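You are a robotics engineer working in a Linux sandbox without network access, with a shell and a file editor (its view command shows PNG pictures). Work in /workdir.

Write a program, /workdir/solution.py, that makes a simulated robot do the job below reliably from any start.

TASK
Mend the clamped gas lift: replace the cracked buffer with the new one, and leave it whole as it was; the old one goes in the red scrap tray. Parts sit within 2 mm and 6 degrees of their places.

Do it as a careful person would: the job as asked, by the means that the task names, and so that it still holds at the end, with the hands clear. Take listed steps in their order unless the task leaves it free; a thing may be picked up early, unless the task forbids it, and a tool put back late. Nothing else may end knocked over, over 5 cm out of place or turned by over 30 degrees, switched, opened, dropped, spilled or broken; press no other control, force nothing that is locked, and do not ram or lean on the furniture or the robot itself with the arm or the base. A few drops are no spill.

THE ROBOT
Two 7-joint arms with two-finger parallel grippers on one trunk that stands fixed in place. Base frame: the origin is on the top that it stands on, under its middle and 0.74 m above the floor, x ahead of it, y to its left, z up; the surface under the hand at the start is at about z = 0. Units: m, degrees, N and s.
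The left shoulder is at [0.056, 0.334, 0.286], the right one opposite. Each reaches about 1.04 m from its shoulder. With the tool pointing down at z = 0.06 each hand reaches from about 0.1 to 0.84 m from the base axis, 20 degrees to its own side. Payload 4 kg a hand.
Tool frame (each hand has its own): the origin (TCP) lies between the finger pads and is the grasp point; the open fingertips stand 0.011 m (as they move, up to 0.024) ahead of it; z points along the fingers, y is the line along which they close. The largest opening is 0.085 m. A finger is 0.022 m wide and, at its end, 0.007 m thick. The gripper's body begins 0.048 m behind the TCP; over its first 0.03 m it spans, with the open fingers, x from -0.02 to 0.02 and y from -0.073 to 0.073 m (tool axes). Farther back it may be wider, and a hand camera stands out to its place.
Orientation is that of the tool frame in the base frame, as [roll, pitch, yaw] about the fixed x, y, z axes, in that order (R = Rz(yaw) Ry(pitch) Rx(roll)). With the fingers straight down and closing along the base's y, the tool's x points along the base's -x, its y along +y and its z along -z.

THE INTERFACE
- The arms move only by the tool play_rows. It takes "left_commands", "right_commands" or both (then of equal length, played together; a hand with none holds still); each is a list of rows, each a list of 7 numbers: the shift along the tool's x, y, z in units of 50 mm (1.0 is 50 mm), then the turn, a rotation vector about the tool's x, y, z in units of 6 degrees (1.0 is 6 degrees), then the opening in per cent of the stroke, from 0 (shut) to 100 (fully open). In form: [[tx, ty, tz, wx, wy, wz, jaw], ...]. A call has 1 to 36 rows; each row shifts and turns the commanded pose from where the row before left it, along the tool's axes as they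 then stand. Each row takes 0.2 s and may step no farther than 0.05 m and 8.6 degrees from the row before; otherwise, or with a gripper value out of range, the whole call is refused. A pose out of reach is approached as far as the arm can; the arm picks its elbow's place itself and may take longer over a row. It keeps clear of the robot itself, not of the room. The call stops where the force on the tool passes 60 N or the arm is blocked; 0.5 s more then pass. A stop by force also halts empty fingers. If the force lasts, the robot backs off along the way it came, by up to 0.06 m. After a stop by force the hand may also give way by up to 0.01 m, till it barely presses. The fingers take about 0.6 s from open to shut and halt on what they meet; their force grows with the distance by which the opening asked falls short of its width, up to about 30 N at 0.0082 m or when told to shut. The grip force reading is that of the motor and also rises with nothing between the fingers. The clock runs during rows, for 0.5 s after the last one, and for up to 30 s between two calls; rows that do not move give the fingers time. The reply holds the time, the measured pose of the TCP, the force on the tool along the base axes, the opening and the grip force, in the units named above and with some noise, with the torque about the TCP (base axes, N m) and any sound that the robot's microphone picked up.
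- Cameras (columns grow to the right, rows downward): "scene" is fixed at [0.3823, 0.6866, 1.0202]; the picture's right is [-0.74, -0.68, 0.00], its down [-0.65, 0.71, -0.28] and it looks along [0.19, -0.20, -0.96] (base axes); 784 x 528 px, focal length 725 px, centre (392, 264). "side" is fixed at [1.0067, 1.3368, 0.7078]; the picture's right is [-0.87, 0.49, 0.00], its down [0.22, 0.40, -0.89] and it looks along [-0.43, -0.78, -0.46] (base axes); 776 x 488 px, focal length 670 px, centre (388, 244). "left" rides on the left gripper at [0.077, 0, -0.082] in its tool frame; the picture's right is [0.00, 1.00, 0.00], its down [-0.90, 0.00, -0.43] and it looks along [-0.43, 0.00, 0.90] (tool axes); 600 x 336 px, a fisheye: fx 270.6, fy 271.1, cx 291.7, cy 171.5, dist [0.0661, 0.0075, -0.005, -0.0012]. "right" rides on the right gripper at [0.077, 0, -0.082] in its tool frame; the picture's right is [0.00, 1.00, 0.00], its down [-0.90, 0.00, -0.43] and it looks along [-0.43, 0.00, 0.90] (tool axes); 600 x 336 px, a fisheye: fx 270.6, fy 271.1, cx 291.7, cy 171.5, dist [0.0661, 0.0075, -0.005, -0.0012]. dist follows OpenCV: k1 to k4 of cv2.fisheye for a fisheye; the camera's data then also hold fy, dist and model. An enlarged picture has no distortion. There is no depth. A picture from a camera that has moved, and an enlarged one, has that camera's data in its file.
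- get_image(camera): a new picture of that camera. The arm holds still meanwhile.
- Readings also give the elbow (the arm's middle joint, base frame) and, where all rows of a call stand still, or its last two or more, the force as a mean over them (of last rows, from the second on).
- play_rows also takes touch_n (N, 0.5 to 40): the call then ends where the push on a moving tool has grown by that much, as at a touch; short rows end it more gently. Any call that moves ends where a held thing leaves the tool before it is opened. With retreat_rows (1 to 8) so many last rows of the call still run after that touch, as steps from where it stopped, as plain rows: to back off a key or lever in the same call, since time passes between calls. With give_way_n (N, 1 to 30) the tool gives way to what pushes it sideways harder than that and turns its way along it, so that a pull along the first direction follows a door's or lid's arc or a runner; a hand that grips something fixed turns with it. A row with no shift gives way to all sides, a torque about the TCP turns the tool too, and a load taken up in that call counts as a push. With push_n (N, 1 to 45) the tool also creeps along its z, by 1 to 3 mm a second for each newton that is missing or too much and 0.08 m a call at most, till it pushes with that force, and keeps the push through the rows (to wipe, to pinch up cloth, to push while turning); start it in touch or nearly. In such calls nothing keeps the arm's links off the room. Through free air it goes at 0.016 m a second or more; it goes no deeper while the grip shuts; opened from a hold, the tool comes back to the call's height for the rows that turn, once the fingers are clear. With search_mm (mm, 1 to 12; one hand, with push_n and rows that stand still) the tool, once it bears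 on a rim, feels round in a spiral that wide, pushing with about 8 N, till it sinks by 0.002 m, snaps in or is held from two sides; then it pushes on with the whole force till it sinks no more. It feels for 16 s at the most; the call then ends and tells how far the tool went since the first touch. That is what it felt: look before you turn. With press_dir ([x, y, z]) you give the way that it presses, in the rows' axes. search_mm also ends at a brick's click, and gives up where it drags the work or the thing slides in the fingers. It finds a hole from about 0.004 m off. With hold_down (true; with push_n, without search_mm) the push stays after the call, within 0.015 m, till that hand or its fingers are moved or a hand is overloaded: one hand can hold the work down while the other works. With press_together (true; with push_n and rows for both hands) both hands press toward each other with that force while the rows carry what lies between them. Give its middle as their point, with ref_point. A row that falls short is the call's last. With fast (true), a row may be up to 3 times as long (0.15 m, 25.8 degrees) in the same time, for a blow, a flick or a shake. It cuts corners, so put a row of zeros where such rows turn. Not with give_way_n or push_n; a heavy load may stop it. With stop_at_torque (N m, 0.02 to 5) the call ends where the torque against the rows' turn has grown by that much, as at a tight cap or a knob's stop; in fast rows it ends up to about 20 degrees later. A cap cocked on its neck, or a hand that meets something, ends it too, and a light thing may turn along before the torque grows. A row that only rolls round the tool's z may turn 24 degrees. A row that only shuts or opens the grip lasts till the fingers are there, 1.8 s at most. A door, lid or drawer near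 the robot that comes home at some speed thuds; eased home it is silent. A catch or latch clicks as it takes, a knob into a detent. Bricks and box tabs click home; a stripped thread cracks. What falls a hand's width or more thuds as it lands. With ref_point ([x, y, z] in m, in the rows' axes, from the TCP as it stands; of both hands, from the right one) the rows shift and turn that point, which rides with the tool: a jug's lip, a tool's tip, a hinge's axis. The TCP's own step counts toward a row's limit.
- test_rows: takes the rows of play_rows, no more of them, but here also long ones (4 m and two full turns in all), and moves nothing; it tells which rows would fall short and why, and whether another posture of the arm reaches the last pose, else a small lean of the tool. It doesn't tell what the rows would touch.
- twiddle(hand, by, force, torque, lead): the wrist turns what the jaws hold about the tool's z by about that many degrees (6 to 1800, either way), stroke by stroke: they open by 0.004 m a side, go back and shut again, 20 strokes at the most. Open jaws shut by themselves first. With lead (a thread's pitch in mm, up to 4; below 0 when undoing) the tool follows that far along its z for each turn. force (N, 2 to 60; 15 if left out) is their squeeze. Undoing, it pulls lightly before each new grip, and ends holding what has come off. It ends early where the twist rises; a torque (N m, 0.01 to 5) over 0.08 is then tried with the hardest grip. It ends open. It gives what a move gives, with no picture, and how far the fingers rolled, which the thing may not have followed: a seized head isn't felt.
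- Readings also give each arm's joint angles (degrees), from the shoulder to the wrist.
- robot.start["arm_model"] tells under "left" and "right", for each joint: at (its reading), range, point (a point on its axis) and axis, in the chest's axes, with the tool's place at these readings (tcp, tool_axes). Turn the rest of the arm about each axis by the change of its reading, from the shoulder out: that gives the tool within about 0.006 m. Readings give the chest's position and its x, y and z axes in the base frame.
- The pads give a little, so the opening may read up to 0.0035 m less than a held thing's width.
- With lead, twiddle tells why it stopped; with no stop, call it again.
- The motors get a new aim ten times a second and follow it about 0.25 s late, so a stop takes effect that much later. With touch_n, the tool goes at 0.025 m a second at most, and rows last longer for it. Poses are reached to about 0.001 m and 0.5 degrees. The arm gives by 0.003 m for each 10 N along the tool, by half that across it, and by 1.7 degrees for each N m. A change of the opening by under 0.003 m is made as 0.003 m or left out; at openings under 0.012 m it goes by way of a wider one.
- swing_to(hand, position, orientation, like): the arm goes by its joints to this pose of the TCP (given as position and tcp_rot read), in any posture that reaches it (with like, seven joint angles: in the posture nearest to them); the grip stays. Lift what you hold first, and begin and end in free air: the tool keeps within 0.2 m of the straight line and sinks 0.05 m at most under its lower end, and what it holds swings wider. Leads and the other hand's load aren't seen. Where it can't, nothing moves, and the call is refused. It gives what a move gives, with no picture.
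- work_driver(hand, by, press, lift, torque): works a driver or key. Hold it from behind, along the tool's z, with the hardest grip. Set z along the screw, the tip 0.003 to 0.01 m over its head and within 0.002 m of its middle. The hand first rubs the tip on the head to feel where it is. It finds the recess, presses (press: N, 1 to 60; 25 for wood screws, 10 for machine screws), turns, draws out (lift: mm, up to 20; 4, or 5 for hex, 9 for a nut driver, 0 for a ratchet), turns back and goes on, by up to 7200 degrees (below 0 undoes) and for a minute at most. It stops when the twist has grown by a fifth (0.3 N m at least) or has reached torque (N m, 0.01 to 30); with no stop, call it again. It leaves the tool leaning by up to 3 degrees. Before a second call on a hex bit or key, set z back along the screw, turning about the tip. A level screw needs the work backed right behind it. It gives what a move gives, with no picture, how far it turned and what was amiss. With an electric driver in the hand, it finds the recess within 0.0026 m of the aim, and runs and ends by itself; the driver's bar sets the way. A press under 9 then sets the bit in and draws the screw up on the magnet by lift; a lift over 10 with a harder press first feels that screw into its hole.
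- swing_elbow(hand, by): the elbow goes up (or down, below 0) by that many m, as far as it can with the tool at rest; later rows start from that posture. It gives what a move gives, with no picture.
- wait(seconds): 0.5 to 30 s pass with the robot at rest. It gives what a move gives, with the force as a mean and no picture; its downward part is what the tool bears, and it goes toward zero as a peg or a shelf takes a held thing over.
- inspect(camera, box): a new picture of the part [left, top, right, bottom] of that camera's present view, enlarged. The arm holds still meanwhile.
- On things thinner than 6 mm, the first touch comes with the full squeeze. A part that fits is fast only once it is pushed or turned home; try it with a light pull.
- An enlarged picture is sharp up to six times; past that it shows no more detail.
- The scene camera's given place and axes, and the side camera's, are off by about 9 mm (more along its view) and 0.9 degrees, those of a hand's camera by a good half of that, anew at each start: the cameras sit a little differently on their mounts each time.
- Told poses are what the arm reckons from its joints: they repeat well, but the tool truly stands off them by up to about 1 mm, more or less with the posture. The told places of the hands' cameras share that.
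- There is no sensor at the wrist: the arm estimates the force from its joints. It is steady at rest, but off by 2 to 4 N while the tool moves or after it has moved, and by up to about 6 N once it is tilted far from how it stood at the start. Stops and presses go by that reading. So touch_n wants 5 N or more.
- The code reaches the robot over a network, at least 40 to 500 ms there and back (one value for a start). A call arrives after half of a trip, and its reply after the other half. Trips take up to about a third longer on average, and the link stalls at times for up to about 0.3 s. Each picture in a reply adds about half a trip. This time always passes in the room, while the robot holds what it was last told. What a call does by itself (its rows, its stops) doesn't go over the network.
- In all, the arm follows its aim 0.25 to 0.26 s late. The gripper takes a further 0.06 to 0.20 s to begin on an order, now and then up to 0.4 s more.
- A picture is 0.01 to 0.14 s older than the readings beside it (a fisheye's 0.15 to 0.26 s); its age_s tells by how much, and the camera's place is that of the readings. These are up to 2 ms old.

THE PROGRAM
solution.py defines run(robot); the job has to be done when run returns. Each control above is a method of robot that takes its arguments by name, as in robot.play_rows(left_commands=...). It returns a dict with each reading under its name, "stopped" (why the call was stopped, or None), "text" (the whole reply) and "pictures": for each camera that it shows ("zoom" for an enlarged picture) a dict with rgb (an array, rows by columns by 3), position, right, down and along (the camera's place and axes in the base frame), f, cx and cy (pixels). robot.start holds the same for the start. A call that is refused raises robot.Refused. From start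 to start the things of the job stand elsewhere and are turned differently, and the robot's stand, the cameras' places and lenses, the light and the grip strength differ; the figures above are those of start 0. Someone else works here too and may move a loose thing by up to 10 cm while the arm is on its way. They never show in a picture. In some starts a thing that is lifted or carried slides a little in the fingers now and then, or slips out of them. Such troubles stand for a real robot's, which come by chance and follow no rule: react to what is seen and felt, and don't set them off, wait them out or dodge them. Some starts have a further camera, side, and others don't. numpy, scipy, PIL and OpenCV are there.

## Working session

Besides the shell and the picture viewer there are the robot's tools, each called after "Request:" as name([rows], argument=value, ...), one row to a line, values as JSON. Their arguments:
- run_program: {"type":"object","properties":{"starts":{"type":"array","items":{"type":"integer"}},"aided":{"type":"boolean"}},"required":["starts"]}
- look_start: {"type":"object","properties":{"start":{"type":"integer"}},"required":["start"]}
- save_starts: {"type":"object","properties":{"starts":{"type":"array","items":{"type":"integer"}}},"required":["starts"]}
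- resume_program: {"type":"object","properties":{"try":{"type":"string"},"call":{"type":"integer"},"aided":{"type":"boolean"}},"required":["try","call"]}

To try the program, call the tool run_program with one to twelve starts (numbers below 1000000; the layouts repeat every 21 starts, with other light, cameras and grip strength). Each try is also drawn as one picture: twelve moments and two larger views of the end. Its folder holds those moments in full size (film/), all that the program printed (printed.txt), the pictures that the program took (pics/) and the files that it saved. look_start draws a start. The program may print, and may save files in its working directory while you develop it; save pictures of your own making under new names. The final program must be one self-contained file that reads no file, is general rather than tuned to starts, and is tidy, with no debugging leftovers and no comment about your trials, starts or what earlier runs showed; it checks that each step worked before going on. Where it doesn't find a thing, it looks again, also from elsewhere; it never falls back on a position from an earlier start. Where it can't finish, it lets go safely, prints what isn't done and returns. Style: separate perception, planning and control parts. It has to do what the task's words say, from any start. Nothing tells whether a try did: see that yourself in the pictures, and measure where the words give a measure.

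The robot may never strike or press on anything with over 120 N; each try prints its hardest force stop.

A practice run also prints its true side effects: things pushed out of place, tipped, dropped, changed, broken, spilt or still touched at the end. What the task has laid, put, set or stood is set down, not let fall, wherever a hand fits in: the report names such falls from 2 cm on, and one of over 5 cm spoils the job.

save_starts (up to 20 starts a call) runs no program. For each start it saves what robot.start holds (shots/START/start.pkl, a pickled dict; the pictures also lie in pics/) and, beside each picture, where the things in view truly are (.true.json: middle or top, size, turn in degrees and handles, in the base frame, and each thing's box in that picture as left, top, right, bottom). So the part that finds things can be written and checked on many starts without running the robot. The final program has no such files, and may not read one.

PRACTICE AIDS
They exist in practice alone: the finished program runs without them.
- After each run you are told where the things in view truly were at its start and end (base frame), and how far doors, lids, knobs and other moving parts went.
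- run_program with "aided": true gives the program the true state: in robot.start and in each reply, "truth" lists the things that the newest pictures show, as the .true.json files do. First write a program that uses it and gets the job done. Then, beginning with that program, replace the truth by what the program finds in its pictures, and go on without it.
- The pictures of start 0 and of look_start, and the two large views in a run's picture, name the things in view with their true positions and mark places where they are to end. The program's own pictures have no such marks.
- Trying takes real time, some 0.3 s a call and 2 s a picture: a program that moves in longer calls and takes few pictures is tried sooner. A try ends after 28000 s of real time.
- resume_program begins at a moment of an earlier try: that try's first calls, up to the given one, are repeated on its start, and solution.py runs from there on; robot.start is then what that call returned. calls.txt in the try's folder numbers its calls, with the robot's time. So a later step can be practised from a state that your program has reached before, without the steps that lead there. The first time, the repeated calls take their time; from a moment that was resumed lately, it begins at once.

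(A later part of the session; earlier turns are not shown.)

```bash
cd /workdir; cat dev/p5_job.py
```

```text
# =============================================================================
# The job
# =============================================================================

ATTEMPTS = 6
CAP_LEAN = 12.0  # the cap is set down with the hand this upright, and rocks onto its rim


class Job:
    """The steps of the repair, each of which checks its result."""

    def __init__(self, robot):
        self.robot = robot
        self.arm = Arm(robot)
        self.mount = Mount()
        self.parts = lift_parts()
        (self.cap, self.washer, self.sleeve, self.upper_race, self.cage, self.lower_race,
         self.old_buffer, self.new_buffer, self.laden_race, self.stray_cage) = self.parts
        self.lift = self.bench = self.tray = None
        self.held = self.grasp = None
        self.cap_is_fast = True

    # ---- looking ------------------------------------------------------------

    def close_look(self, solid, origin, margin, top=None):
        """An enlarged shot of where a solid is thought to be, or of its `top` m only."""
        bottom = origin[2] + (0 if top is None else max(0, solid.height - top))
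        radius = solid.radius + margin
        points = np.vstack([circle(origin, radius, bottom), circle(origin, radius, origin[2] + solid.height)])
        return self.arm.close_shot(self.mount, points)

    def tall_things(self):
        """Place, radius and height of what stands high on the bench."""
        things = [(self.lift, 0.026, CAP_TOP) if self.sleeve.on_rod else (self.lift, 0.015, ROD_TOP)]
        if self.sleeve.place is not None:
            things.append((self.sleeve.place, SLEEVE.radius + 0.002, SLEEVE.height + LADEN_RACE.height))
        return things

    def survey(self):
        """Take a wide shot and enter it in the map. Returns the view and the cells that it shows."""
        shot, bench = self.arm.wide_shot(), self.bench
        view = self.mount.view(shot)
        margin = 0.014 if self.held is None else self.held.solid.radius + 0.012
        seen = view.contains(view.project(bench.cells)) & self.mount.clear_sight(shot, bench.cells, margin)
        seen &= flat_distance(bench.cells, view.position) < 1.3 * view.position[2]
        hidden = [bench.shadow(view.position, *thing) for thing in self.tall_things()]
        if bench.tone is None:
            bench.learn_tone(view, seen & ~hidden[0])
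        bench.update(view, seen & ~np.any(hidden, axis=0))
        return view, seen & ~hidden[0]

    def obstacles(self, *but):
        """The tops of all that the hand must keep clear of, but for the given parts."""
        bench = self.bench
        heights = bench.heights()
        if self.tray is not None:
            heights[self.tray.outside(bench.cells) < -0.010] = 0
        for place, radius, height in self.tall_things():
            heights[flat_distance(bench.cells, place) < radius] = height
        for part in but:
            heights[flat_distance(bench.cells, part.place) < part.solid.radius + 0.004] = 0
        return (bench.cells + heights[..., None] * UP)[heights > 0]

    def find_lift(self):
        """Find the lift in the room's pictures, then from close by with the hand's camera."""
        arm, shape = self.arm, outer_shape(self.parts[:3])
        pictures, home = self.robot.start["pictures"], np.array(self.robot.start["left_position"])
        for turn in (0, 25, -20):
            if turn:
                aside = Rotation.from_euler("z", turn, degrees=True).apply(home - SHOULDER) + SHOULDER
                arm.go(aside, easy_yaw(aside), 0)
                pictures = {name: self.robot.get_image(camera=name)["pictures"][name] for name in ("left", "scene")}
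            views = [View(pictures[name]) for name in ("left", "scene", "side") if name in pictures]
            for guess in [guess for view in views for guess in spot_lift(view)]:
                back = within_reach(at_height(guess - 0.03 * outward(guess), 0.25), 0, 0)
                arm.go(back, easy_yaw(guess), 0, FULL_OPENING, rest=2)
                for place in spot_lift(self.mount.view(arm.wide_shot())):
                    view = self.mount.view(self.close_look(shape, place, 0.02, top=0.05))
                    origin, score = fit_solid(view, shape, place, 0.015, 0.015)
                    if score > 0.8 * GOOD_FIT:
                        return view.point_at(view.project(origin + CAP_TOP * UP), CAP_TOP) * [1, 1, 0]
        raise Failure("the gas lift wasn't found")

    def gauge_lift(self):
        """Place the lift and the camera's mount exactly: by shots from four sides and a touch on the cap."""
        arm, shape = self.arm, outer_shape(self.parts[:3])
        for _ in range(3):
            lift, shots = self.find_lift(), []
            for back, z, turn in ((0.04, 0.25, 0), (0, 0.212, 270), (0.03, 0.215, 270), (0, 0.212, 180),
                                  (0, 0.212, 90), (0, 0.212, 0)):
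                tcp = within_reach(at_height(lift - back * outward(lift), z), 0, 0)
                arm.go(tcp, easy_yaw(lift) - turn, rest=2)
                shots.append(self.close_look(shape, lift, 0.014, top=0.04))
            mount, lift, misfit = calibrate(shots, shape, lift)
            if misfit < MM:
                break
        else:
            raise Failure("the pictures of the lift don't agree")
        arm.go(at_height(lift, TRAVEL), opening=0)
        lift[2] = arm.feel_height(CAP_TOP + SHUT_FINGERTIP) - SHUT_FINGERTIP - CAP_TOP
        self.mount = Mount(mount.offset - Mount.OFFSET - lift[2] * UP, mount.twist)
        self.lift = lift
        arm.rise(TRAVEL)

    def map_bench(self):
        """Map the bench from above and note where the tray and the new buffer are."""
        self.bench = Bench(self.lift)
        surveys = []
        for tcp, yaw in lookouts(self.lift)[2::-1]:
            self.arm.go(tcp, yaw, 0, FULL_OPENING, rest=2)
            surveys.append(self.survey())
        tray, score = max((self.bench.find_tray(view, seen) for view, seen in surveys), key=lambda find: find[1])
        self.tray = tray if score > GOOD_MATCH else None
        finds = [find for view, seen in surveys for find in self.bench.find_part(view, seen, self.new_buffer)]
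        self.new_buffer.place = max(finds, key=lambda find: find[1], default=(None,))[0]

    def search_poses(self, place):
        """Take the hand over a place and then over the whole bench, yielding a survey at each stop."""
        if place is not None:
            self.travel(place + 0.015 * outward(place), easy_yaw(place), self.upright_lean())
            yield self.survey()
        for tcp, yaw in lookouts(self.lift, place):
            self.arm.rise(TRAVEL)
            self.arm.go(tcp, yaw, 0, rest=2)
            yield self.survey()

    def find_tray(self):
        """Find the tray, and see it again from right above."""
        for _ in range(3):
            known = None if self.tray is None else self.tray.middle
            for view, seen in self.search_poses(known):
                tray, score = self.bench.find_tray(view, seen)
                if score > 1.6 * GOOD_MATCH:
                    self.tray = tray
                    if known is not None and flat_distance(known, tray.middle) < 0.012:
                        return
                    break
        raise Failure("the scrap tray wasn't found")

    def floor_at(self, place):
        """The height of what a part would stand on there: the bench or the tray's floor."""
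        in_tray = self.tray is not None and self.tray.outside(place) < 0
        return self.bench.z + (TRAY_FLOOR if in_tray else 0.0)

    def is_on_stand(self, part):
        return part.stand is not None and part.place[2] > self.floor_at(part.place) + 0.7 * part.stand.solid.height

    def likely_places(self, part, view, seen):
        """The places in a view that are worth a close look for the part, the likeliest first."""
        known = part.place
        if known is not None and flat_distance(known, self.arm.position) < 0.04:
            yield known
        others = [other for other in self.parts if other not in (part, part.stand) and other.place is not None]
        for level in part.levels:
            finds = []
            for place, score in self.bench.find_part(view, seen, part, level):
                there = [other.solid for other in others if flat_distance(place, other.place) < 0.012]
                if part.solid not in there:
                    finds.append((score - 0.3 * len(there) - (0 if known is None else flat_distance(place, known)), place))
            yield from [place for _, place in sorted(finds, key=lambda find: -find[0])[:3]]

    def locate(self, part):
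        """Find a part that is off the rod, and end with the hand over it."""
        for _ in range(3):
            known = part.place
            for view, seen in self.search_poses(known):
                looks = (self.recognise(part, place) for place in self.likely_places(part, view, seen))
                place = next((origin for origin in looks if origin is not None), None)
                if place is not None:
                    break
            else:
                break
            part.place = place
            if self.is_on_stand(part):
                part.stand.place = at_height(place, self.floor_at(place))
            if flat_distance(place, self.arm.position) < 0.04:
                top = place[2] + part.solid.height - self.bench.z
                self.bench.bare |= self.bench.shadow(view.position, place, part.solid.radius + 0.003, top)
                self.bench.mark(place, part.solid.radius + MM, bare=False)
                return place
        raise Missing(f"the {part.name} wasn't found")

    def recognise(self, part, place):
        """Where exactly the part stands, if it is what a close look at this place shows."""
        solid = part.solid
        view = self.mount.view(self.close_look(solid, place, 0.010, top=0.05))
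        top = view.project(place + solid.height * UP)
        guesses = [view.point_at(top, self.bench.z + level + solid.height) for level in part.levels]
        guesses = [at_height(guess, self.floor_at(guess) + level) for guess, level in zip(guesses, part.levels)]
        origin, score = max((fit_solid(view, solid, guess, 0.009) for guess in guesses), key=lambda fit: fit[1])
        if score < 1.25 * GOOD_FIT:
            raised = fit_solid(view, solid, view.point_at(top, guesses[0][2] + 0.01 + solid.height) - solid.height * UP,
                               0.012, 0.012)
            if raised[1] > score + 0.08 and raised[0][2] > guesses[0][2] + 1.5 * MM:
                origin, score = raised
        tone = np.median(view.tones_at(solid.top_face(origin)), axis=0) - self.bench.tone
        unlike = {other: np.linalg.norm((tone - other.tone) * [1, 1, 0.4]) for other in self.parts}
        stayed = part.place is not None and np.linalg.norm(origin - part.place) < 0.005
        alike = unlike[part] < min(unlike.values()) + 0.15
        if score < GOOD_FIT or not (alike or stayed and score > 1.5 * GOOD_FIT):  # glare can hide the colour
            return None
        if solid in (RACE, LADEN_RACE) and 0.8 * fit_solid(view, CAGE, origin + MM * UP, 3 * MM, 3 * MM)[1] > score:
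            if part is self.laden_race:
                self.stray_cage.place = origin
                raise Missing(f"the {self.cage.name} has left the {self.lower_race.name}")
            return None
        return origin

    def fits_on_seats(self, *parts):
        """Look from where the hand is, and score how well each part shows on the rod, where it belongs."""
        view = self.mount.view(self.close_look(parts[0].solid, self.seat_of(parts[0]), 0.008, top=0.04))
        fits = [fit_solid(view, part.solid, self.seat_of(part), 1.5 * MM) for part in parts]
        return [score if flat_distance(origin, self.lift) < 1.6 * MM else 0.0 for origin, score in fits]

    def uppermost(self, *parts):
        """The one of these parts that shows best on its seat, if any does. A slanting look tells heights apart."""
        self.travel(self.lift - 0.05 * outward(self.lift), easy_yaw(self.lift), 0, FULL_OPENING)
        scores = self.fits_on_seats(*parts)
        return parts[np.argmax(scores)] if max(scores) > SEATED_FIT else None

    def is_on_seat(self, part):
        return self.uppermost(part) is part

    def check_grasp(self):
        """Look how the held part lies in the fingers now."""
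        arm, part = self.arm, self.held
        origin = arm.position + arm.axes @ self.grasp.origin
        shot = self.close_look(part.solid, origin, 0.007)
        grasp, score = fit_grasp(self.mount, shot, part, self.grasp, arm.width)
        if score < GOOD_FIT:
            raise Setback(f"the {part.name} doesn't lie as it should in the fingers")
        self.grasp = grasp

    # ---- moving -------------------------------------------------------------

    def seat_of(self, part):
        loose = CAP_TRAVEL if part is self.cap and not self.cap_is_fast else 0
        return self.lift + (part.seat + loose) * UP

    def upright_lean(self):
        return 0 if self.held is None else self.grasp.lean

    def travel_height(self):
        """The TCP's height at which the hand and its load pass over the lift."""
        if self.held is None:
            return TRAVEL
        return max(TRAVEL, self.grasp.tcp_for(self.lift + (ROD_TOP + 0.014) * UP, 0)[2])

    def travel(self, place, yaw, lean, opening=None):
        """Rise and go over a place."""
        z = self.travel_height()
        self.arm.rise(z)
        self.arm.go(within_reach(at_height(place, z), yaw, lean), yaw, lean, opening, rest=2)

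    def close_on(self, part, grasp):
        """Close the fingers and make sure that it is the part which they hold."""
        arm = self.arm
        holds = arm.loaded or arm.grip(part.width, part.squeeze)
        if not holds or (not part.soft and arm.width < 0.895 * part.width):
            arm.release(part.opening)
            raise Setback(f"the fingers didn't close on the {part.name}")
        self.held, self.grasp = part, grasp

    def let_go(self):
        self.arm.release(self.held.opening)
        self.held = self.grasp = None

    def take_off(self, part):
        """Grip the topmost part and draw it off the rod."""
        arm, yaw = self.arm, easy_yaw(self.lift)
        grasp = planned_grasp(part, part.pinch, part.lean)
        tcp = grasp.tcp_for(self.seat_of(part), yaw)
        self.travel(tcp, yaw, grasp.lean, part.opening)
        arm.settle(tcp, [1.2 * MM, 1.2 * MM, 0.7 * MM])
        self.close_on(part, grasp)
        if part is self.upper_race:
            arm.rise(tcp[2] + ROD_TOP - 0.003 - part.seat, step=0.006)
            if self.fits_on_seats(self.cage)[0] < SEATED_FIT:
                arm.lower(tcp[2] + MM)
                raise Setback(f"the {self.cage.name} clings to the {part.name}")
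        arm.rise(self.travel_height(), step=0.006)
        part.on_rod = False

    def pull_cap(self, attempt):
        """Pull the cap off. The hand leans out and the elbow goes aside, where the arm is strongest."""
< truncated lines 286-319 >
...s stand if it has one and there is room, else on the bench."""
        part, stand = self.held, self.held.stand
        if stand is not None:
            with suppress(Missing):
                place = self.locate(stand) + stand.solid.height * UP
                _, yaw, room = plan_hand(self.obstacles(stand), place, [self.grasp], part.opening)
                if room > 0:
                    return self.set_down(place, yaw)
        self.park_on_bench()

    def park_on_bench(self):
        """Stand the held part on a bare place of the bench."""
        part = self.held
        if part is self.sleeve:
            self.check_grasp()
        keep_from = [thing[0] for thing in self.tall_things()]
        if part is self.sleeve:
            places = [other.place for other in self.parts] + [self.tray and self.tray.middle]
            keep_from += [place for place in places if place is not None]
        place = None
        for _ in range(4):
            obstacles = self.obstacles()
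            if place is not None:
                room = self.bench.distance_from(~self.bench.bare)[flat_distance(self.bench.cells, place) < MM]
                _, yaw, left = plan_hand(obstacles, place, [self.grasp], part.opening)
                if left > 0.002 and room.min() > part.solid.radius + 0.004:
                    return self.set_down(place, yaw)
            place, yaw = plan_parking(self.bench, obstacles, part, self.grasp, keep_from,
                                      self.arm.reply["right_position"])
            if part is not self.sleeve:
                self.travel(place + 0.015 * outward(place), yaw, self.grasp.lean)
                self.survey()
        raise Setback(f"no place stays free for the {part.name}")

    def scrap(self):
        """Stand the held part in the tray and see that it is there."""
        part = self.held
        self.find_tray()
        place = self.tray.middle + TRAY_FLOOR * UP
        _, yaw, _ = plan_hand(self.obstacles(), place, [self.grasp], part.opening)
        if yaw is None:
            raise Failure("the scrap tray is out of reach")
        self.set_down(place, yaw)
        if not self.is_in_tray(part):
            raise Setback(f"the {part.name} isn't in the tray")

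    def is_in_tray(self, part):
        self.find_tray()
        view = self.mount.view(self.close_look(part.solid, self.tray.middle, 0.05))
        origin, score = fit_solid(view, part.solid, self.tray.middle + TRAY_FLOOR * UP, 0.03)
        return score > 0.8 * GOOD_FIT and self.tray.outside(origin) < -0.012

    def plan_fetch(self, part, pinch):
        """The grasp and yaw with which to pick a part up, and the obstacles there.

        Where room is short, the fingers may feel their way past low things, and the sleeve is moved.
        """
        grasps = [planned_grasp(part, pinch, part.lean + more) for more in (0, 12, 24)]
        obstacles = self.obstacles(part, part.stand) if self.is_on_stand(part) else self.obstacles(part)
        grasp, yaw, room = plan_hand(obstacles, part.place, grasps, part.opening)
        if room > -0.002:
            return grasp, yaw, obstacles
        obstacles = obstacles[~self.bench.lies_beyond(obstacles)]
        grasp, yaw, _ = plan_hand(obstacles, part.place, grasps, part.opening)
        if grasp is not None:
            def touches(things):
                return room_for_hand(things, grasp.tcp_for(part.place, yaw), yaw, grasp.lean, part.opening) < -0.002

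            tall = obstacles[obstacles[:, 2] > self.bench.z + Bench.LOW + MM]
            if not touches(tall):
                return grasp, yaw, obstacles
            if part is not self.sleeve and touches(tall[flat_distance(tall, self.lift) > 0.03]):
                self.shift(self.sleeve, self.park_on_bench)
                raise Setback(f"the sleeve was in the way of the {part.name}")
        raise Failure(f"the hand can't get at the {part.name}")

    def fetch(self, part):
        """Find a part that is off the rod and pick it up."""
        arm, place = self.arm, self.locate(part)
        propped = self.is_on_stand(part)
        flat = part.thin and place[2] < self.floor_at(place) + 0.006
        pinch = 0.0 if flat else STAND_PINCH if part.thin else part.pinch
        grasp, yaw, obstacles = self.plan_fetch(part, pinch)
        above = part.solid.height - pinch + 0.028
        self.travel(grasp.tcp_for(place, yaw), yaw, grasp.lean, part.opening)
        arm.go(grasp.tcp_for(place, yaw) + above * UP, rest=2)
        origin = self.recognise(part, place)
        if origin is None or abs(origin[2] - place[2]) > 0.008:
            raise Setback(f"the {part.name} isn't where it was")
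        arm.go(grasp.tcp_for(origin, yaw) + (above - 0.005) * UP)
        self.reach_round(part, origin, grasp, yaw, flat)
        if flat and arm.width > 0.96 * part.width:  # held at its widest, a low ring has too little hold
            for other in (yaw - 22, yaw + 22):
                if fits(obstacles, grasp.tcp_for(origin, other), other, grasp.lean, part.opening):
                    self.let_go()
                    arm.go(grasp.tcp_for(origin, other) + 2 * MM * UP, other)
                    self.reach_round(part, origin, grasp, other, flat)
                    break
        part.place = None
        if not propped:
            self.bench.mark(origin, part.solid.radius + 0.004, bare=True)
        arm.rise(arm.aim[2] + 0.02, step=0.006)

    def reach_round(self, part, origin, grasp, yaw, flat):
        """Lower the open fingers round a part, onto the bench if it lies flat there, and close them."""
        arm, tcp = self.arm, grasp.tcp_for(origin, yaw)
        arm.lower(tcp[2] - (5 * MM if flat else 0), step=0.005, touch_n=16)
        if arm.position[2] > tcp[2] + (MM if flat else 3 * MM - STAND_PINCH * part.thin):
            raise Setback(f"the fingers don't get down round the {part.name}")
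        for _ in range(4 if part.thin else 0):
            if arm.grip(part.width, part.squeeze) or arm.width < part.width:
                break
            arm.release(part.opening)  # it lies on something wider
            arm.go(at_height(arm.aim, arm.position[2] + 1.7 * MM))
        self.close_on(part, Grasp(arm.axes.T @ (origin - arm.position) * [1, 0, 1], grasp.lean))

    def put_on(self):
        """Thread the held part on the rod and lower it to its seat; where it catches, try a little aside."""
        arm, part, yaw = self.arm, self.held, easy_yaw(self.lift)
        for aside in np.array([(0, 0, 0), (0.8, 0, 0), (-0.8, 0, 0), (0, 0.8, 0), (0, -0.8, 0)]) * MM:
            self.travel(self.grasp.tcp_for(self.lift, yaw), yaw, self.grasp.lean)
            self.check_grasp()
            if not (-15 if part.thin else 0.5 * part.lean - 3) < self.grasp.lean < 42:
                raise Setback(f"the {part.name} has turned in the fingers")
            self.grasp.lean = max(self.grasp.lean, -2)  # a ring goes on a little aslant too
            tcp = self.grasp.tcp_for(self.lift, yaw) + facing(yaw) @ aside
            arm.go(at_height(tcp, arm.aim[2]), lean=self.grasp.lean)
            arm.settle(tcp + (ROD_TOP + 2.5 * MM) * UP, [0.6 * MM, 0.6 * MM, 1.5 * MM])
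            probe = 3.2 * MM if part.thin else 5 * MM
            if all(arm.get_past(tcp[2] + ledge, probe) for ledge in part.ledges):
                seat = tcp[2] + self.seat_of(part)[2] - self.lift[2]
                arm.lower(seat - 1.8 * MM, step=0.005)
                if -2 * MM < arm.position[2] - seat < (2 * MM - STAND_PINCH if part.thin else 2 * MM):
                    part.on_rod = True
                    self.let_go()
                    arm.rise(TRAVEL, step=0.015)
                    if self.is_on_seat(part):
                        return
                    raise Setback(f"the {part.name} isn't on its seat")
            arm.rise(self.travel_height(), step=0.006)
        raise Setback(f"the {part.name} doesn't go on the rod")

    def press_cap(self):
        """Press the cap with the shut fingertips until it clicks, and feel that it is home."""
        arm = self.arm
        home = self.lift[2] + CAP_TOP + SHUT_FINGERTIP
        for _ in range(3):
            self.travel(self.lift, easy_yaw(self.lift), 0, opening=0)
            loose = arm.feel_height(home + CAP_TRAVEL)
            clicked = False
            while not clicked and arm.push < 47 and arm.aim[2] > home - 0.05:
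                arm.lower(arm.aim[2] - 0.004, step=0.002)
                clicked = arm.heard("snap", "click") or arm.position[2] < loose - 0.7 * CAP_TRAVEL
            arm.rise(TRAVEL, step=0.01)
            if arm.feel_height(home) < home + (0.7 if clicked else 0.35) * CAP_TRAVEL:
                self.cap_is_fast = True
                arm.rise(TRAVEL)
                return
        raise Failure("the cap doesn't click home")

    # ---- steps --------------------------------------------------------------

    def recover(self, part):
        """After a setback: free the hand and find out whether the part is on the rod."""
        arm = self.arm
        if self.held is not None and not arm.loaded:
            part.place = None if part.on_rod else at_height(arm.position, self.lift[2])
            self.let_go()
        if self.held is not None and part.on_rod:
            self.let_go()
        arm.rise(self.travel_height(), step=0.015)
        arm.regain_posture()
        if self.held is not None:
            self.park()
        elif part.place is None or flat_distance(part.place, self.lift) < 0.04:
            part.on_rod = self.is_on_seat(part)
            part.place = None if part.on_rod else self.lift

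    def persevere(self, part, attempt_step):
        """Try a step again and again, with the hand freed in between."""
        setback = None
        for attempt in range(ATTEMPTS):
            try:
                if setback is not None:
                    self.recover(part)
                return attempt_step(attempt)
            except Setback as error:
                setback = error
        raise Failure(f"{part.name}: {setback}")

    def shift(self, part, put_away, may_stay=False):
        """Take a part off the rod, or from where it lies unless it may stay there, and put it away."""
        def attempt_step(attempt):
            if part.on_rod and part is self.cap:
                self.pull_cap(attempt)
            elif part.on_rod:
                self.take_off(part)
            elif may_stay:
                return self.locate(part)
            else:
                self.fetch(part)
            put_away()
            self.arm.rise(TRAVEL)
            self.arm.regain_posture()

        self.persevere(part, attempt_step)

    def remove(self, part):
        """Take a part off the rod. One that is dropped may as well stay where it lies."""
        self.shift(part, self.park, may_stay=True)

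    def refit(self, part):
        def attempt_step(_):
            if not part.on_rod:
                self.fetch(part)
                self.put_on()

        self.persevere(part, attempt_step)

    def find_bearing(self, buffer):
        """Look which of the lower race and the cage lie on this buffer, and return that as one part."""
        ways = (self.laden_race, self.lower_race, self.stray_cage)
        top = self.uppermost(*ways, buffer)
        if top is None:
            raise Failure("something lies askew on the rod")
        for part in ways:
            part.on_rod = part is top
        return None if top is buffer else top

    def remove_bearing(self):
        """Take off the lower race with the cage on it, and after a fall whichever of them is left."""
        try:
            self.remove(self.laden_race)
        except Missing:
            self.laden_race.place = None
            left = self.find_bearing(self.old_buffer)
            if left is not None:
                self.shift(left, self.park_on_bench)

    def refit_bearing(self):
        """Fit the lower race and the cage: as one, or singly if they have come apart."""
        with suppress(Missing):
            self.refit(self.laden_race)
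        self.laden_race.place = None
        if self.find_bearing(self.new_buffer) is self.laden_race:
            return
        if not self.lower_race.on_rod:
            self.shift(self.stray_cage, self.park_on_bench)  # it may lie on the race or in its way
            self.refit(self.lower_race)
        self.cage.on_rod, self.cage.place, self.stray_cage.place = False, self.stray_cage.place, None
        self.refit(self.cage)

    def free_new_buffer(self):
        """Move the washer from the new buffer onto the cracked one."""
        washer, buffer = self.washer, self.new_buffer

        def attempt_step(_):
            if buffer.place is not None and flat_distance(self.locate(washer), buffer.place) < 0.022:
                self.fetch(washer)
                washer.stand = self.old_buffer
                self.park()

        self.persevere(washer, attempt_step)

    def check_scrap(self):
        if not self.is_in_tray(self.old_buffer):
            self.shift(self.old_buffer, self.scrap)

    def steps(self):
        """The steps in their order: name, method and arguments."""
        upper_parts = [self.cap, self.washer, self.sleeve, self.upper_race]
        return [
            ("find the lift", self.gauge_lift),
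            ("survey the bench", self.map_bench),
            *[(f"take off the {part.name}", self.remove, part) for part in upper_parts],
            ("take off the cage and the lower race", self.remove_bearing),
            ("put the cracked buffer in the scrap tray", self.shift, self.old_buffer, self.scrap),
            ("take the washer off the new buffer", self.free_new_buffer),
            ("fit the new buffer", self.refit, self.new_buffer),
            ("fit the lower race and the cage", self.refit_bearing),
            *[(f"fit the {part.name}", self.refit, part) for part in upper_parts[::-1]],
            ("press the cap home", self.press_cap),
            ("check the scrap tray", self.check_scrap),
        ]

    def withdraw(self):
        """Put down what is still held and take the hand away from the work."""
        arm = self.arm
        if self.held is not None:
            self.recover(self.held)
        arm.rise(TRAVEL)
        if self.lift is not None:
            tcp, yaw = lookouts(self.lift)[2]
            arm.go(tcp, yaw, 0, FULL_OPENING)


def run(robot):
    job = Job(robot)
    steps = job.steps()
    try:
        while steps:
            _, method, *arguments = steps[0]
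            method(*arguments)
            steps.pop(0)
        print("The buffer is replaced, the lift is whole and the old buffer is in the scrap tray.")
    except (Failure, robot.Refused) as failure:
        print(f"Stopped: {failure}. Not done: {'; '.join(step[0] for step in steps)}.")
    try:
        job.withdraw()
    except (Failure, robot.Refused) as failure:
        print(f"The hand could not be withdrawn: {failure}.")
```

```bash
cd /workdir; sed -n 280,322p dev/p5_job.py; cat dev/hooks.py; cat dev/x2.py; cat ov.sh tmp/f.sh tmp/ed.py
```

```text
                raise Setback(f"the {self.cage.name} clings to the {part.name}")
        arm.rise(self.travel_height(), step=0.006)
        part.on_rod = False

    def pull_cap(self, attempt):
        """Pull the cap off. The hand leans out and the elbow goes aside, where the arm is strongest."""
        arm, heading = self.arm, bearing(self.lift)
        grasp, yaw = planned_grasp(self.cap, 0.0007, 38 if attempt else 30), heading - 36
        tcp = grasp.tcp_for(self.lift + self.cap.seat * UP, yaw)
        self.travel(tcp, yaw, grasp.lean, self.cap.opening)
        arm.swing(tcp, yaw, grasp.lean, [-42 - heading, 60, -75, 82, 55, 50, -165])
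        arm.settle(tcp, [1.2 * MM, 1.2 * MM, 0.7 * MM])
        self.close_on(self.cap, grasp)
        arm.move(arm.aim + 0.045 * UP, step=0.002)
        if arm.position[2] < tcp[2] + 0.02:
            arm.move(arm.position)
            self.let_go()
            raise Setback("the cap doesn't come off")
        self.cap.on_rod = self.cap_is_fast = False
        self.grasp = Grasp(grasp.origin, CAP_LEAN)
        arm.go(arm.aim, lean=CAP_LEAN)
        arm.regain_posture()

    def set_down(self, place, yaw):
        """Take the held part to this place, lower it until it rests, or the fingertips on the floor, and let go."""
        arm, part, grasp = self.arm, self.held, self.grasp
        tcp = grasp.tcp_for(place, yaw)
        lowest_finger = (facing(yaw, grasp.lean) @ [0.011, 0, fingertip(part.width)])[2]
        rest = max(tcp[2], self.floor_at(place) - lowest_finger)
        self.travel(tcp, yaw, grasp.lean)
        arm.go(at_height(tcp, rest + 0.036), yaw, grasp.lean)
        if arm.lower(rest - 2 * MM, step=0.005, touch_n=14) > 0.009:
            raise Setback(f"something is in the way under the {part.name}")
        part.place = place
        self.let_go()
        self.bench.mark(place, part.solid.radius + MM, bare=False)
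        arm.rise(rest + 0.03, step=0.015)

    def park(self):
        """Rest the held part on its stand if it has one and there is room, else on the bench."""
        part, stand = self.held, self.held.stand
        if stand is not None:
            with suppress(Missing):


# ---- development logging (not part of the final program)
import pickle as _pk, time as _time, traceback as _tb
np.set_printoptions(suppress=True, linewidth=200, precision=1)
_S={'n':0,'job':None,'shots':[],'truth':None}
def _mm(v): return np.round(np.asarray(v)*1000,1)
def _log(*a): print(f"[{_S['n']}]",*a)
class _Robot:
    def __init__(s,r):
        s._r=r; s.start=r.start; s.Refused=r.Refused
        if 'left' not in (s.start.get('pictures') or {}): s.start={**s.start,'pictures':r.get_image(camera='left')['pictures']}
    def __getattr__(s,name):
        f=getattr(s._r,name)
        def g(**k):
            try: r=f(**k)
            except s._r.Refused as e: _log('REFUSED',name,e); raise
            _S['n']+=1
            if r.get('truth') and r.get('pictures'): _S['truth']=r['truth']
            ex=[x[:110] for x in r['text'].split('\n') if x.startswith(('heard','stopped','row','it ','the '))] if name in('play_rows','swing_to') else []
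            if ex or name=='swing_to': _log('   !',name,*ex,'p',_mm(r['left_position']),'F',r['left_force'],'w',r['left_gripper_width'],'q',np.round(r['left_joint angles']).astype(int))
            return r
        return g
def _wrap(owner,name,after=None,before=None):
    isdict=isinstance(owner,dict); f=owner[name] if isdict else getattr(owner,name)
    def g(*a,**k):
        if before: before(*a,**k)
        try: r=f(*a,**k)
        except Setback as e:
            if not getattr(e,'_l',0): e._l=1; j=_S['job']; _log('SETBACK in',name,':',e,'p',_mm(j.arm.position),'aim',_mm(j.arm.aim),'w',j.arm.width,'q',np.round(j.arm.reply['left_joint angles']).astype(int))
            raise
        if after: after(r,*a,**k)
        return r
    if isdict: owner[name]=g
    else: setattr(owner,name,g)
def _keep(r,arm,*a):
    _S['last']=r; j=_S['job']; ok,b=cv2.imencode('.png',np.ascontiguousarray(r.picture['rgb']))
    _S['shots'].append(dict(n=_S['n'],why=[f.name for f in _tb.extract_stack() if f.name not in('g','_keep','run','<lambda>')][-4:],pic={**r.picture,'rgb':None},png=b,tcp=r.tcp,w=arm.width,held=j.held and j.held.name,grasp=j.grasp and (j.grasp.origin,j.grasp.lean),truth=_S['truth']))
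_wrap(Arm,'wide_shot',_keep); _wrap(Arm,'close_shot',_keep); _wrap(Arm,'go'); _wrap(Arm,'move')
_wrap(Arm,'settle',lambda r,arm,*a:_S.__setitem__('settle',f"{_mm(r)}/{_S['n']-_S['n0']}"),lambda *a:_S.__setitem__('n0',_S['n']))
_wrap(Arm,'feel_height',lambda r,arm,e:_log('  felt',_mm(r),'exp',_mm(e),'F',arm.push))
_G=globals()
_wrap(_G,'calibrate',lambda r,*a:_log('calib',_mm(r[0].offset),np.degrees(r[0].twist).round(2),_mm(r[1]),'misfit',_mm(r[2])))
_wrap(_G,'fit_solid',lambda r,*a,**k:_S.setdefault('fits',[]).append(r))
_wrap(_G,'fit_grasp',lambda r,m,s,p,g,w:_log('  grasp',_mm(g.origin),'->',_mm(r[0].origin),'lean %.1f->%.1f score %.2f w %.1f'%(g.lean,r[0].lean,r[1],w*1000)))
_wrap(_G,'plan_hand',lambda r,*a:_S.__setitem__('hand',r))
def _tone(j,p):
    s=_S['last']; v=j.mount.view(s); o=max(_S['fits'],key=lambda f:f[1])[0]
    return (np.median(v.tones_at(p.solid.top_face(o)),axis=0)-j.bench.tone).astype(float).round(2).tolist()
def _h(): g,y,r=_S['hand']; return 'yaw %.0f lean %.0f room %.0f'%(y,g.lean,r*1000) if g else 'unreachable'
_wrap(Job,'map_bench',lambda r,j:_log('tray',j.tray and (_mm(j.tray.middle),int(j.tray.turn)),'buffer',None if j.new_buffer.place is None else _mm(j.new_buffer.place),'tone',j.bench.tone.astype(float).round(2).tolist()))
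_wrap(Bench,'find_tray',lambda r,*a:_S.__setitem__('ts',r[1]))
_wrap(Job,'find_tray',lambda r,j:_log('  tray',_mm(j.tray.middle),j.tray.turn,'%.2f'%_S['ts']))
_wrap(Bench,'find_part',lambda r,*a:_S.__setitem__('fp',(_S.get('fp','')+' / ' if len(a)>4 and a[4] else '')+' '.join('%d,%d:%.2f'%(p[0]*1000,p[1]*1000,s) for p,s in sorted(r,key=lambda x:-x[1])[:4])))
_wrap(Job,'recognise',lambda r,j,p,pl:_log('  seen',p.name,_mm(pl),'->',None if r is None else _mm(r),[round(f[1],2) for f in _S['fits']],_tone(j,p),'|',_S.pop('fp',None) or _h()),lambda *a:_S.__setitem__('fits',[]))
_wrap(Job,'fits_on_seats',lambda r,j,*ps:_log('  seat',*['%s %s %s %.2f;'%(p.name[:20],'ok' if s>SEATED_FIT else 'no' if len(ps)>1 else 'False',_mm(f[0]-j.seat_of(p))[:2],f[1]) for p,s,f in zip(ps,r,_S['fits'][-len(ps):])]))
_wrap(Job,'is_in_tray',lambda r,j,p:_log('  intray',r,_mm(_S['fits'][-1][0]),'%.2f'%_S['fits'][-1][1]))
_wrap(Job,'close_on',lambda r,j,p,g:_log('grip',p.name,'w',_mm(j.arm.width),'ask',_mm(j.arm.opening),'g',j.arm.reply['left_grasp_force'],'z',_mm(j.arm.position[2]),'settle',_S.pop('settle','')))
_wrap(Job,'set_down',lambda r,j,pl,y,**k:_log('  set',_mm(pl),_h(),'q',np.round(j.arm.reply['left_joint angles']).astype(int)))
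_wrap(Arm,'get_past',lambda r,a,z,s:_log('  ledge',r,_mm(a.position[2]-z),'F',a.reply['left_force'],'settle',_S.pop('settle','')) if not r or 'settle' in _S else None)
_wrap(Job,'let_go',None,lambda j:_log('  seated dz',_mm(j.arm.position+j.arm.axes@j.grasp.origin-j.seat_of(j.held)),'F',j.arm.reply['left_force']) if j.held.on_rod else None)
for _n in('park','scrap','fetch','put_on','pull_cap','take_off','check_grasp','recover','reach_round','plan_fetch'): _wrap(Job,_n)
_wrap(Job,'recover',None,lambda j,p:_log('RECOVER',p.name))
_init=Job.__init__
def _i(s,r): _S['job']=s; _init(s,r)
Job.__init__=_i
_run=run
def run(robot):
    t=_time.time()
    try: _run(_Robot(robot))
    finally:
        j=_S['job']
        _pk.dump(dict(shots=_S['shots'],mount=(j.mount.offset,j.mount.twist),lift=j.lift,bare=j.bench and j.bench.bare,tone=j.bench and j.bench.tone),open('log.pkl','wb'))
        print('calls',_S['n'],'pics',len(_S['shots']),'cpu %.0f'%_time.process_time(),'real %.0f'%(_time.time()-t))
        print(' '*2500)

# ---- injected drops (development only)
import zlib as _z
_travel=Job.travel
_D={'plan':None,'count':{}}
def _inj(j,place,yaw,lean,opening=None):
    if _D['plan'] is None:
        _D['rng']=rng=np.random.default_rng(_z.crc32(j.robot.start['pictures']['left']['rgb'].tobytes()))
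        _D['plan']={'lower race with the ball cage':rng.integers(2),'copper washer':rng.integers(4),'upper race':rng.integers(3)}
        _log('PLAN',_D['plan'])
    arm=j.arm
    if j.held is not None and flat_distance(place,arm.aim)>0.06:
        n=j.held.name; k=_D['count'].get(n,0); _D['count'][n]=k+1
        if _D['plan'].get(n)==k:
            z=j.travel_height(); arm.rise(z)
            f=_D['rng'].uniform(0.2,0.85); a=arm.aim.copy(); b=within_reach(at_height(place,z),yaw,lean)
            keep=arm.opening; arm.load_width=None
            arm.move(a+(b-a)*max(f-0.2,0.01))
            arm.move(a+(b-a)*f,opening=j.held.width+0.008,step=0.012)
            arm.move(opening=keep,rest=3)
            r=j.robot.get_image(camera='scene')
            _log('INJECT',n,_mm(arm.position),[(t['name'][:9],_mm(t['centre']).astype(int).tolist(),t.get('tilt')) for t in r.get('truth',[]) if any(w in t['name'] for w in (('race','cage') if 'race' in n else ('washer',)))])
            raise Dropped('injected')
    return _travel(j,place,yaw,lean,opening)
Job.travel=_inj
for r in runs/$1*; do echo $r; grep -E 'INJECT|SETBACK|REFUS|False|calls|Stop|could|Trace|Error' $r/printed.txt | grep -v -E 'injected|ledge False' | sed 's/ q \[.*//; s/lower race with the ball cage/PAIR/g; s/ aim \[[^]]*\]//; s/bearing r/r/g; s/ball cage/cage/g' | cut -c1-${2:-170} | head -${3:-14}; done
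f () 
{ 
    grep -v '^ *$' runs/$1/printed.txt | sed 's/ q \[.*//; s/; the commanded pose is now the measured one//; s/ | [0-9]*,.*//' | cut -c1-150 | awk -F'[][]' -v a=$2 -v b=$3 '$2>=a && $2<=b'
}
def sub(path, old, new):
    s=open(path).read()
    assert s.count(old)==1, (path, old, s.count(old))
    open(path,'w').write(s.replace(old,new))
m,p,pl,c,j=['/workdir/dev/'+n for n in ('p1_model.py','p2_perception.py','p3_planning.py','p4_control.py','p5_job.py')]
h='/workdir/dev/hooks.py'
```

```bash
cd /workdir; cat dev/p2_perception.py
```

```text
# =============================================================================
# Perception: cameras, edge fitting, colour search and the map of the bench
# =============================================================================

GOOD_FIT = 0.36
SEATED_FIT = 0.3
GOOD_MATCH = 0.25


def tones(rgb):
    """Colour as log(red / green), log(blue / green) and log(green), so that light only adds to it."""
    logs = np.log(rgb.astype(np.float32) + 8)
    return np.stack([logs[..., 0] - logs[..., 1], logs[..., 2] - logs[..., 1], logs[..., 1]], axis=-1)


def likeness(seen, tone):
    """From 1 to 0: how near the tones `seen` are to `tone`, both taken against the bench's."""
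    spread = max(0.12, 0.33 * np.hypot(tone[0], tone[1]))
    return np.exp(-0.5 * (((seen - tone) / [spread, spread, 0.55]) ** 2).sum(axis=-1))


def sample(image, pixels):
    """The image at these (column, row) positions; zero outside it."""
    grid = np.asarray(pixels, np.float32).reshape(-1, pixels.shape[-2], 2)
    return cv2.remap(image, grid, None, cv2.INTER_LINEAR).reshape(*pixels.shape[:-1], -1)


def picture_axes(picture):
    return np.column_stack([picture["right"], picture["down"], picture["along"]])


class View:
    """A picture with the pose of its camera."""

    def __init__(self, picture, position=None, axes=None):
        self.rgb = np.ascontiguousarray(picture["rgb"])
        self.position = np.array(picture["position"], float) if position is None else position
        self.axes = picture_axes(picture) if axes is None else axes
        self.focal = np.array([picture["f"], picture.get("fy", picture["f"])], float)
        self.centre = np.array([picture["cx"], picture["cy"]], float)
        self.fisheye = np.array(picture["dist"], float) if picture.get("model") == "fisheye" else None
        self.size = np.array(self.rgb.shape[1::-1])
        self._edges = {}

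    def project(self, points):
        local = (np.asarray(points) - self.position) @ self.axes
        if self.fisheye is None:
            return local[..., :2] / np.maximum(local[..., 2:], 1e-4) * self.focal + self.centre
        radius = np.maximum(np.linalg.norm(local[..., :2], axis=-1, keepdims=True), 1e-9)
        angle = np.arctan2(radius, local[..., 2:])
        bent = angle * np.polyval([*self.fisheye[::-1], 1], np.minimum(angle, 1.4) ** 2)
        return local[..., :2] * bent / radius * self.focal + self.centre

    def point_at(self, pixel, z):
        """The point at height z that shows at this pixel."""
        ray = (pixel - self.centre) / self.focal
        if self.fisheye is not None:
            ray = cv2.fisheye.undistortPoints(ray.reshape(1, 1, 2), np.eye(3), self.fisheye)[0, 0]
        ray = self.axes @ [*ray, 1]
        return self.position + ray * (z - self.position[2]) / ray[2]

    def contains(self, pixels):
        return ((pixels > 2) & (pixels < self.size - 3)).all(axis=-1)

    def pixels_per_m(self, point):
        return self.focal[0] / np.linalg.norm(point - self.position)

    def tones_at(self, points):
        return tones(sample(cv2.GaussianBlur(self.rgb, (0, 0), 0.7), self.project(points)))

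    def edge_field(self, blur):
        """Per pixel, the edge's strength (0 to 1) times the cosine and sine of twice its normal's angle."""
        blur = round(blur, 1)
        if blur not in self._edges:
            logs = cv2.GaussianBlur(np.log(self.rgb.astype(np.float32) + 20), (0, 0), blur)
            dx = cv2.Sobel(logs, -1, 1, 0, scale=0.31 * blur)
            dy = cv2.Sobel(logs, -1, 0, 1, scale=0.31 * blur)
            xx, yy, xy = (np.einsum("ijk,ijk->ij", a, b) for a, b in ((dx, dx), (dy, dy), (dx, dy)))
            contrast = np.sqrt(xx + yy) + 1e-6
            self._edges[blur] = np.dstack([xx - yy, 2 * xy]) / (contrast * (contrast + 0.15))[..., None]
        return self._edges[blur]


@dataclass
class Shot:
    """A picture of the hand's camera and where the TCP was meanwhile."""

    picture: dict
    tcp: np.ndarray


class Mount:
    """Where the camera sits on the hand."""

    OFFSET = np.array([0.077, 0.0, -0.0815])
    AXES = np.array([[0, 1, 0], [-0.9028, 0, -0.4301], [-0.4301, 0, 0.9028]]).T

    def __init__(self, shift=np.zeros(3), twist=np.zeros(3)):
        self.offset, self.twist = self.OFFSET + shift, twist
        self.axes = self.AXES @ Rotation.from_rotvec(twist).as_matrix()

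    def tool_axes(self, shot):
        return picture_axes(shot.picture) @ self.AXES.T

    def view(self, shot, tool=None):
        tool = self.tool_axes(shot) if tool is None else tool
        return View(shot.picture, shot.tcp + tool @ self.offset, tool @ self.axes)

    def clear_sight(self, shot, points, margin):
        """Which points show ahead of the fingers and of a load that stands `margin` out from their middle."""
        sight = (points - shot.tcp) @ self.tool_axes(shot) - self.offset
        return sight[..., 0] * (0.028 - self.offset[2]) > (margin - self.offset[0]) * sight[..., 2]


def expected_edges(view, solid, origin, axes, spacing):
    """A solid's edge points that show in the view, from its origin, and their directions as in `edge_field`."""
    points, tangents = solid.edges(np.linalg.solve(axes, view.position - origin), spacing)
    points, tangents = points @ axes.T, tangents @ axes.T
    pixels = view.project(origin + points)
    along = view.project(origin + points + 0.1 * MM * tangents) - pixels
    angle = 2 * np.arctan2(along[:, 1], along[:, 0])
    inside = view.contains(pixels)
    return points[inside], -np.column_stack([np.cos(angle), np.sin(angle)])[inside]


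def fit_solid(view, solid, guess, reach, depth=0.0, axes=np.eye(3)):
    """Lay a solid's edges on those of the picture, within `reach` sideways and `depth` in height.

    Returns the solid's origin and the fit's score, from 0 to 1.
    """
    origin, score = np.array(guess, float), 0.0
    top = axes @ UP * solid.height
    step = max(reach / 14, 0.3 * MM)
    across, deep = int(np.ceil(reach / step)), int(np.ceil(depth / step / 4))
    for _ in range(25):
        points, directions = expected_edges(view, solid, origin, axes, max(MM, 2 * step))
        if len(points) < 20:
            return origin, 0.0
        sight = origin + top - view.position
        steps = np.mgrid[-across:across + 1, -across:across + 1, -deep:deep + 1].reshape(3, -1).T
        trials = origin + step * (steps * [1, 1, 0] + 4 * steps[:, 2:] * sight / sight[2])
        field = view.edge_field(max(1.0, 0.6 * step * view.pixels_per_m(origin + top)))
        found = sample(field, view.project(trials[:, None] + points))
        scores = np.maximum((found * directions).sum(axis=-1), 0).mean(axis=-1)
        best = scores.argmax()
        origin, score = trials[best], float(scores[best])
        if across > 2 or np.abs(steps[best]).max() < 2:
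            if step < 0.06 * MM:
                break
            step *= 0.55
        across, deep = 2, 2 * min(deep, 1)
    return origin, score


def fit_grasp(mount, shot, part, grasp, opening):
    """How the part lies in the fingers, found from how it lay before. Returns that and the fit's score."""
    tool = facing(0, grasp.lean)
    view = mount.view(Shot(shot.picture, np.zeros(3)), tool)
    pivot = UP * max(part.pinch, 0)
    squash = np.diag([1, (opening + 0.3 * MM) / part.width if part.soft else 1, 1])

    def fit(tilt, middle, reach):
        axes = Rotation.from_euler("y", tilt, degrees=True).as_matrix() @ squash
        depth = 0 if part.soft and reach < 5 * MM else reach  # a squashed part's size tells little of its distance
        origin, score = fit_solid(view, part.solid, middle - axes @ pivot, reach, depth, axes)
        return score, tilt, origin + axes @ pivot, origin

    def merit(trial):
        return trial[0] - (0.015 if part.thin else 0.006) * min(abs(trial[1]), 6)

    middle = tool @ grasp.origin + pivot
    best = fit(0.0, middle, 2 * MM)
    if best[0] < 1.25 * GOOD_FIT:
        slid = max((fit(tilt, middle, 8 * MM) for tilt in np.arange(-24.0, 25, 4)), key=merit)
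        best = slid if merit(slid) > merit(best) + 0.04 else best
    for step in (3.0, 3.0, 1.5, 0.7, 0.3):
        best = max([best] + [fit(best[1] + turn, best[2], 0.9 * MM) for turn in (-step, step)], key=merit)
    score, tilt, _, origin = best
    return Grasp(tool.T @ origin * [1, 0, 1], grasp.lean + tilt), score


def calibrate(shots, solid, origin):
    """The camera's mount and the solid's place from shots all round it; its height is taken as given.

    Returns those and the largest misfit of a shot.
    """
    unknown = np.r_[np.zeros(6), origin[:2]]
    mark = UP * (solid.height - 0.02)

    def seen_from(shot, values):
        view = Mount(values[:3], values[3:6]).view(shot)
        return view.axes.T @ (at_height(values[6:], origin[2]) + mark - view.position)

    def misfits(values, sights):
        errors = np.array([seen_from(shot, values) for shot in shots]) - sights
        rays = sights / np.linalg.norm(sights, axis=1)[:, None]
        return errors - 0.8 * rays * (errors * rays).sum(axis=1)[:, None]

    def residuals(values, sights):
        return np.r_[misfits(values, sights).ravel() / (0.2 * MM), values[:3] / (5 * MM), values[3:6] / 0.008]

    for reach in (18 * MM, 3 * MM, 1 * MM):
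        views = [Mount(unknown[:3], unknown[3:6]).view(shot) for shot in shots]
        fits = [fit_solid(view, solid, at_height(unknown[6:], origin[2]), reach, reach)[0] for view in views]
        sights = np.array([view.axes.T @ (fit + mark - view.position) for view, fit in zip(views, fits)])
        unknown = least_squares(residuals, unknown, args=(sights,), x_scale=MM, loss="soft_l1", f_scale=2).x
    worst = np.linalg.norm(misfits(unknown, sights), axis=1).max()
    return Mount(unknown[:3], unknown[3:6]), at_height(unknown[6:], origin[2]), worst


def spot_lift(view):
    """Rough places of what looks like a red cap on a black sleeve, the likeliest first."""
    picture = tones(cv2.GaussianBlur(view.rgb, (0, 0), 0.7))
    usual = np.median(picture.reshape(-1, 3), axis=0)
    red = (picture[..., 0] - usual[0] > 0.55).astype(np.uint8)
    count, _, stats, centres = cv2.connectedComponentsWithStats(red)
    found = []
    for i in range(1, count):
        top = view.point_at(centres[i], CAP_TOP - 0.012)
        size = np.sqrt(stats[i, cv2.CC_STAT_AREA] * 4 / np.pi) / view.pixels_per_m(top)
        if top[2] > view.position[2] or not 0.016 < size < 0.040 or flat_distance(top, SHOULDER) > 0.85:
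            continue
        sleeve = np.vstack([circle(top, 0.020, 0.145)] + [circle(top, 0.01, z, 6) for z in (0.05, 0.07, 0.09)])
        dark = np.mean(view.tones_at(sleeve)[:, 2] < usual[2] - 0.3)
        if dark > 0.7:
            found.append((dark, at_height(top, 0.0)))
    return [place for _, place in sorted(found, key=lambda item: -item[0])]


class Bench:
    """A map of the bench round the lift: which cells are bare, as far as the pictures showed."""

    CELL = 0.002
    LOW = 0.035   # what isn't bare is taken to be this high
    SLOPE = 1.5   # wide areas that aren't bench may rise this steeply, as the leaflet does

    def __init__(self, lift):
        offsets = np.mgrid[-250:150, -250:150].transpose(1, 2, 0) * self.CELL
        self.cells = np.dstack([offsets + lift[:2], np.full(offsets.shape[:2], lift[2])])
        self.bare = np.zeros(offsets.shape[:2], bool)
        self.z = lift[2]
        self.tone = None

    def shadow(self, eye, place, radius, height):
        """The cells that an upright cylinder covers or hides from `eye`."""
        hidden = np.zeros_like(self.bare)
        for z in np.linspace(0, height, 2 + int(height / 0.02)):
            scale = (eye[2] - self.z) / (eye[2] - self.z - z)
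            hidden |= flat_distance(self.cells, eye[:2] + (place[:2] - eye[:2]) * scale) < radius * scale
        return hidden

    def learn_tone(self, view, seen):
        """Take the bench's colour from the blue that fills much of a view."""
        colours = view.tones_at(self.cells)[seen]
        blueness = colours[:, 1] - colours[:, 0]
        self.tone = np.median(colours[blueness > np.percentile(blueness, 85) - 0.06], axis=0)

    def update(self, view, seen):
        """Enter a view. A steep look overrules what was known; a slanting one can only show cells bare."""
        colours = view.tones_at(self.cells) - self.tone
        red, blue, light = np.moveaxis(colours, -1, 0)
        bare = (np.hypot(red, blue) < 0.13) & (np.abs(blue - red) < 0.1) & (np.abs(light) < 0.7)
        bare = cv2.medianBlur(bare.astype(np.uint8), 3).astype(bool)
        steep = flat_distance(self.cells, view.position) < 0.62 * (view.position[2] - self.z)
        self.bare[seen & steep] = False
        self.bare |= bare & seen

    def mark(self, place, radius, bare):
        self.bare[flat_distance(self.cells, place) < radius] = bare

    def distance_from(self, cells):
        return cv2.distanceTransform((~cells).astype(np.uint8), cv2.DIST_L2, 5) * self.CELL

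    def beyond(self):
        """The wide areas that aren't bench: the floor, the leaflet and what wasn't seen."""
        return self.distance_from(self.distance_from(self.bare) > 0.07) < 0.07

    def lies_beyond(self, points):
        rows, columns = np.round((points - self.cells[0, 0])[:, :2] / self.CELL).astype(int).T
        return self.beyond()[rows, columns]

    def heights(self):
        return np.where(self.bare, 0.0, np.maximum(self.LOW, self.SLOPE * self.distance_from(~self.beyond())))

    def match(self, view, seen, tone, z, inside, around):
        """For each cell, by how much more the shape `inside` has the tone at height z than its border `around`."""
        alike = likeness(view.tones_at(self.cells + z * UP) - self.tone, tone).astype(np.float32) * seen
        means, shares = [], []
        for kernel in (inside, around):
            kernel = (kernel / kernel.sum()).astype(np.float32)
            shares.append(cv2.filter2D(seen.astype(np.float32), -1, kernel, borderType=cv2.BORDER_CONSTANT))
            means.append(cv2.filter2D(alike, -1, kernel, borderType=cv2.BORDER_CONSTANT) / (shares[-1] + 1e-3))
        return (means[0] - means[1]) * np.minimum(1, np.minimum(*shares) / 0.5)

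    def find_part(self, view, seen, part, level=0.0):
        """Rough places of round patches with the part's colour and size, `level` above the bench, and their scores."""
        radius, z = part.solid.radius, level + 0.8 * part.solid.height
        distance = np.hypot(*np.mgrid[-22:23, -22:23]) * self.CELL
        inside = (distance < radius - MM) & (distance > 0.35 * radius)
        around = (distance > radius + 3 * MM) & (distance < radius + 9 * MM)
        scores = self.match(view, seen, part.tone, z, inside, around)
        scores -= 0.4 * self.match(view, seen, (0, 0, 0), z, inside, around)
        scores[self.distance_from(~self.beyond()) > 0.005] = 0
        peaks = (scores == cv2.dilate(scores, np.ones((9, 9), np.uint8))) & (scores > GOOD_MATCH)
        return list(zip(self.cells[peaks] + level * UP, scores[peaks]))

    def find_tray(self, view, seen):
        """The likeliest place of the tray and the score of that find."""
        offsets = np.mgrid[-48:49, -48:49].transpose(1, 2, 0) * self.CELL
        finds = []
        for turn in np.arange(0, 180, 10):
            out = Tray(np.zeros(3), turn).outside(offsets)
            scores = self.match(view, seen, TRAY_TONE, 0.8 * TRAY_RIM, (out < 0) & (out > -0.02),
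                                (out > 0.002) & (out < 0.014))
            cell = np.unravel_index(scores.argmax(), scores.shape)
            finds.append((Tray(self.cells[cell].copy(), turn), scores[cell]))
        return max(finds, key=lambda find: find[1])
```

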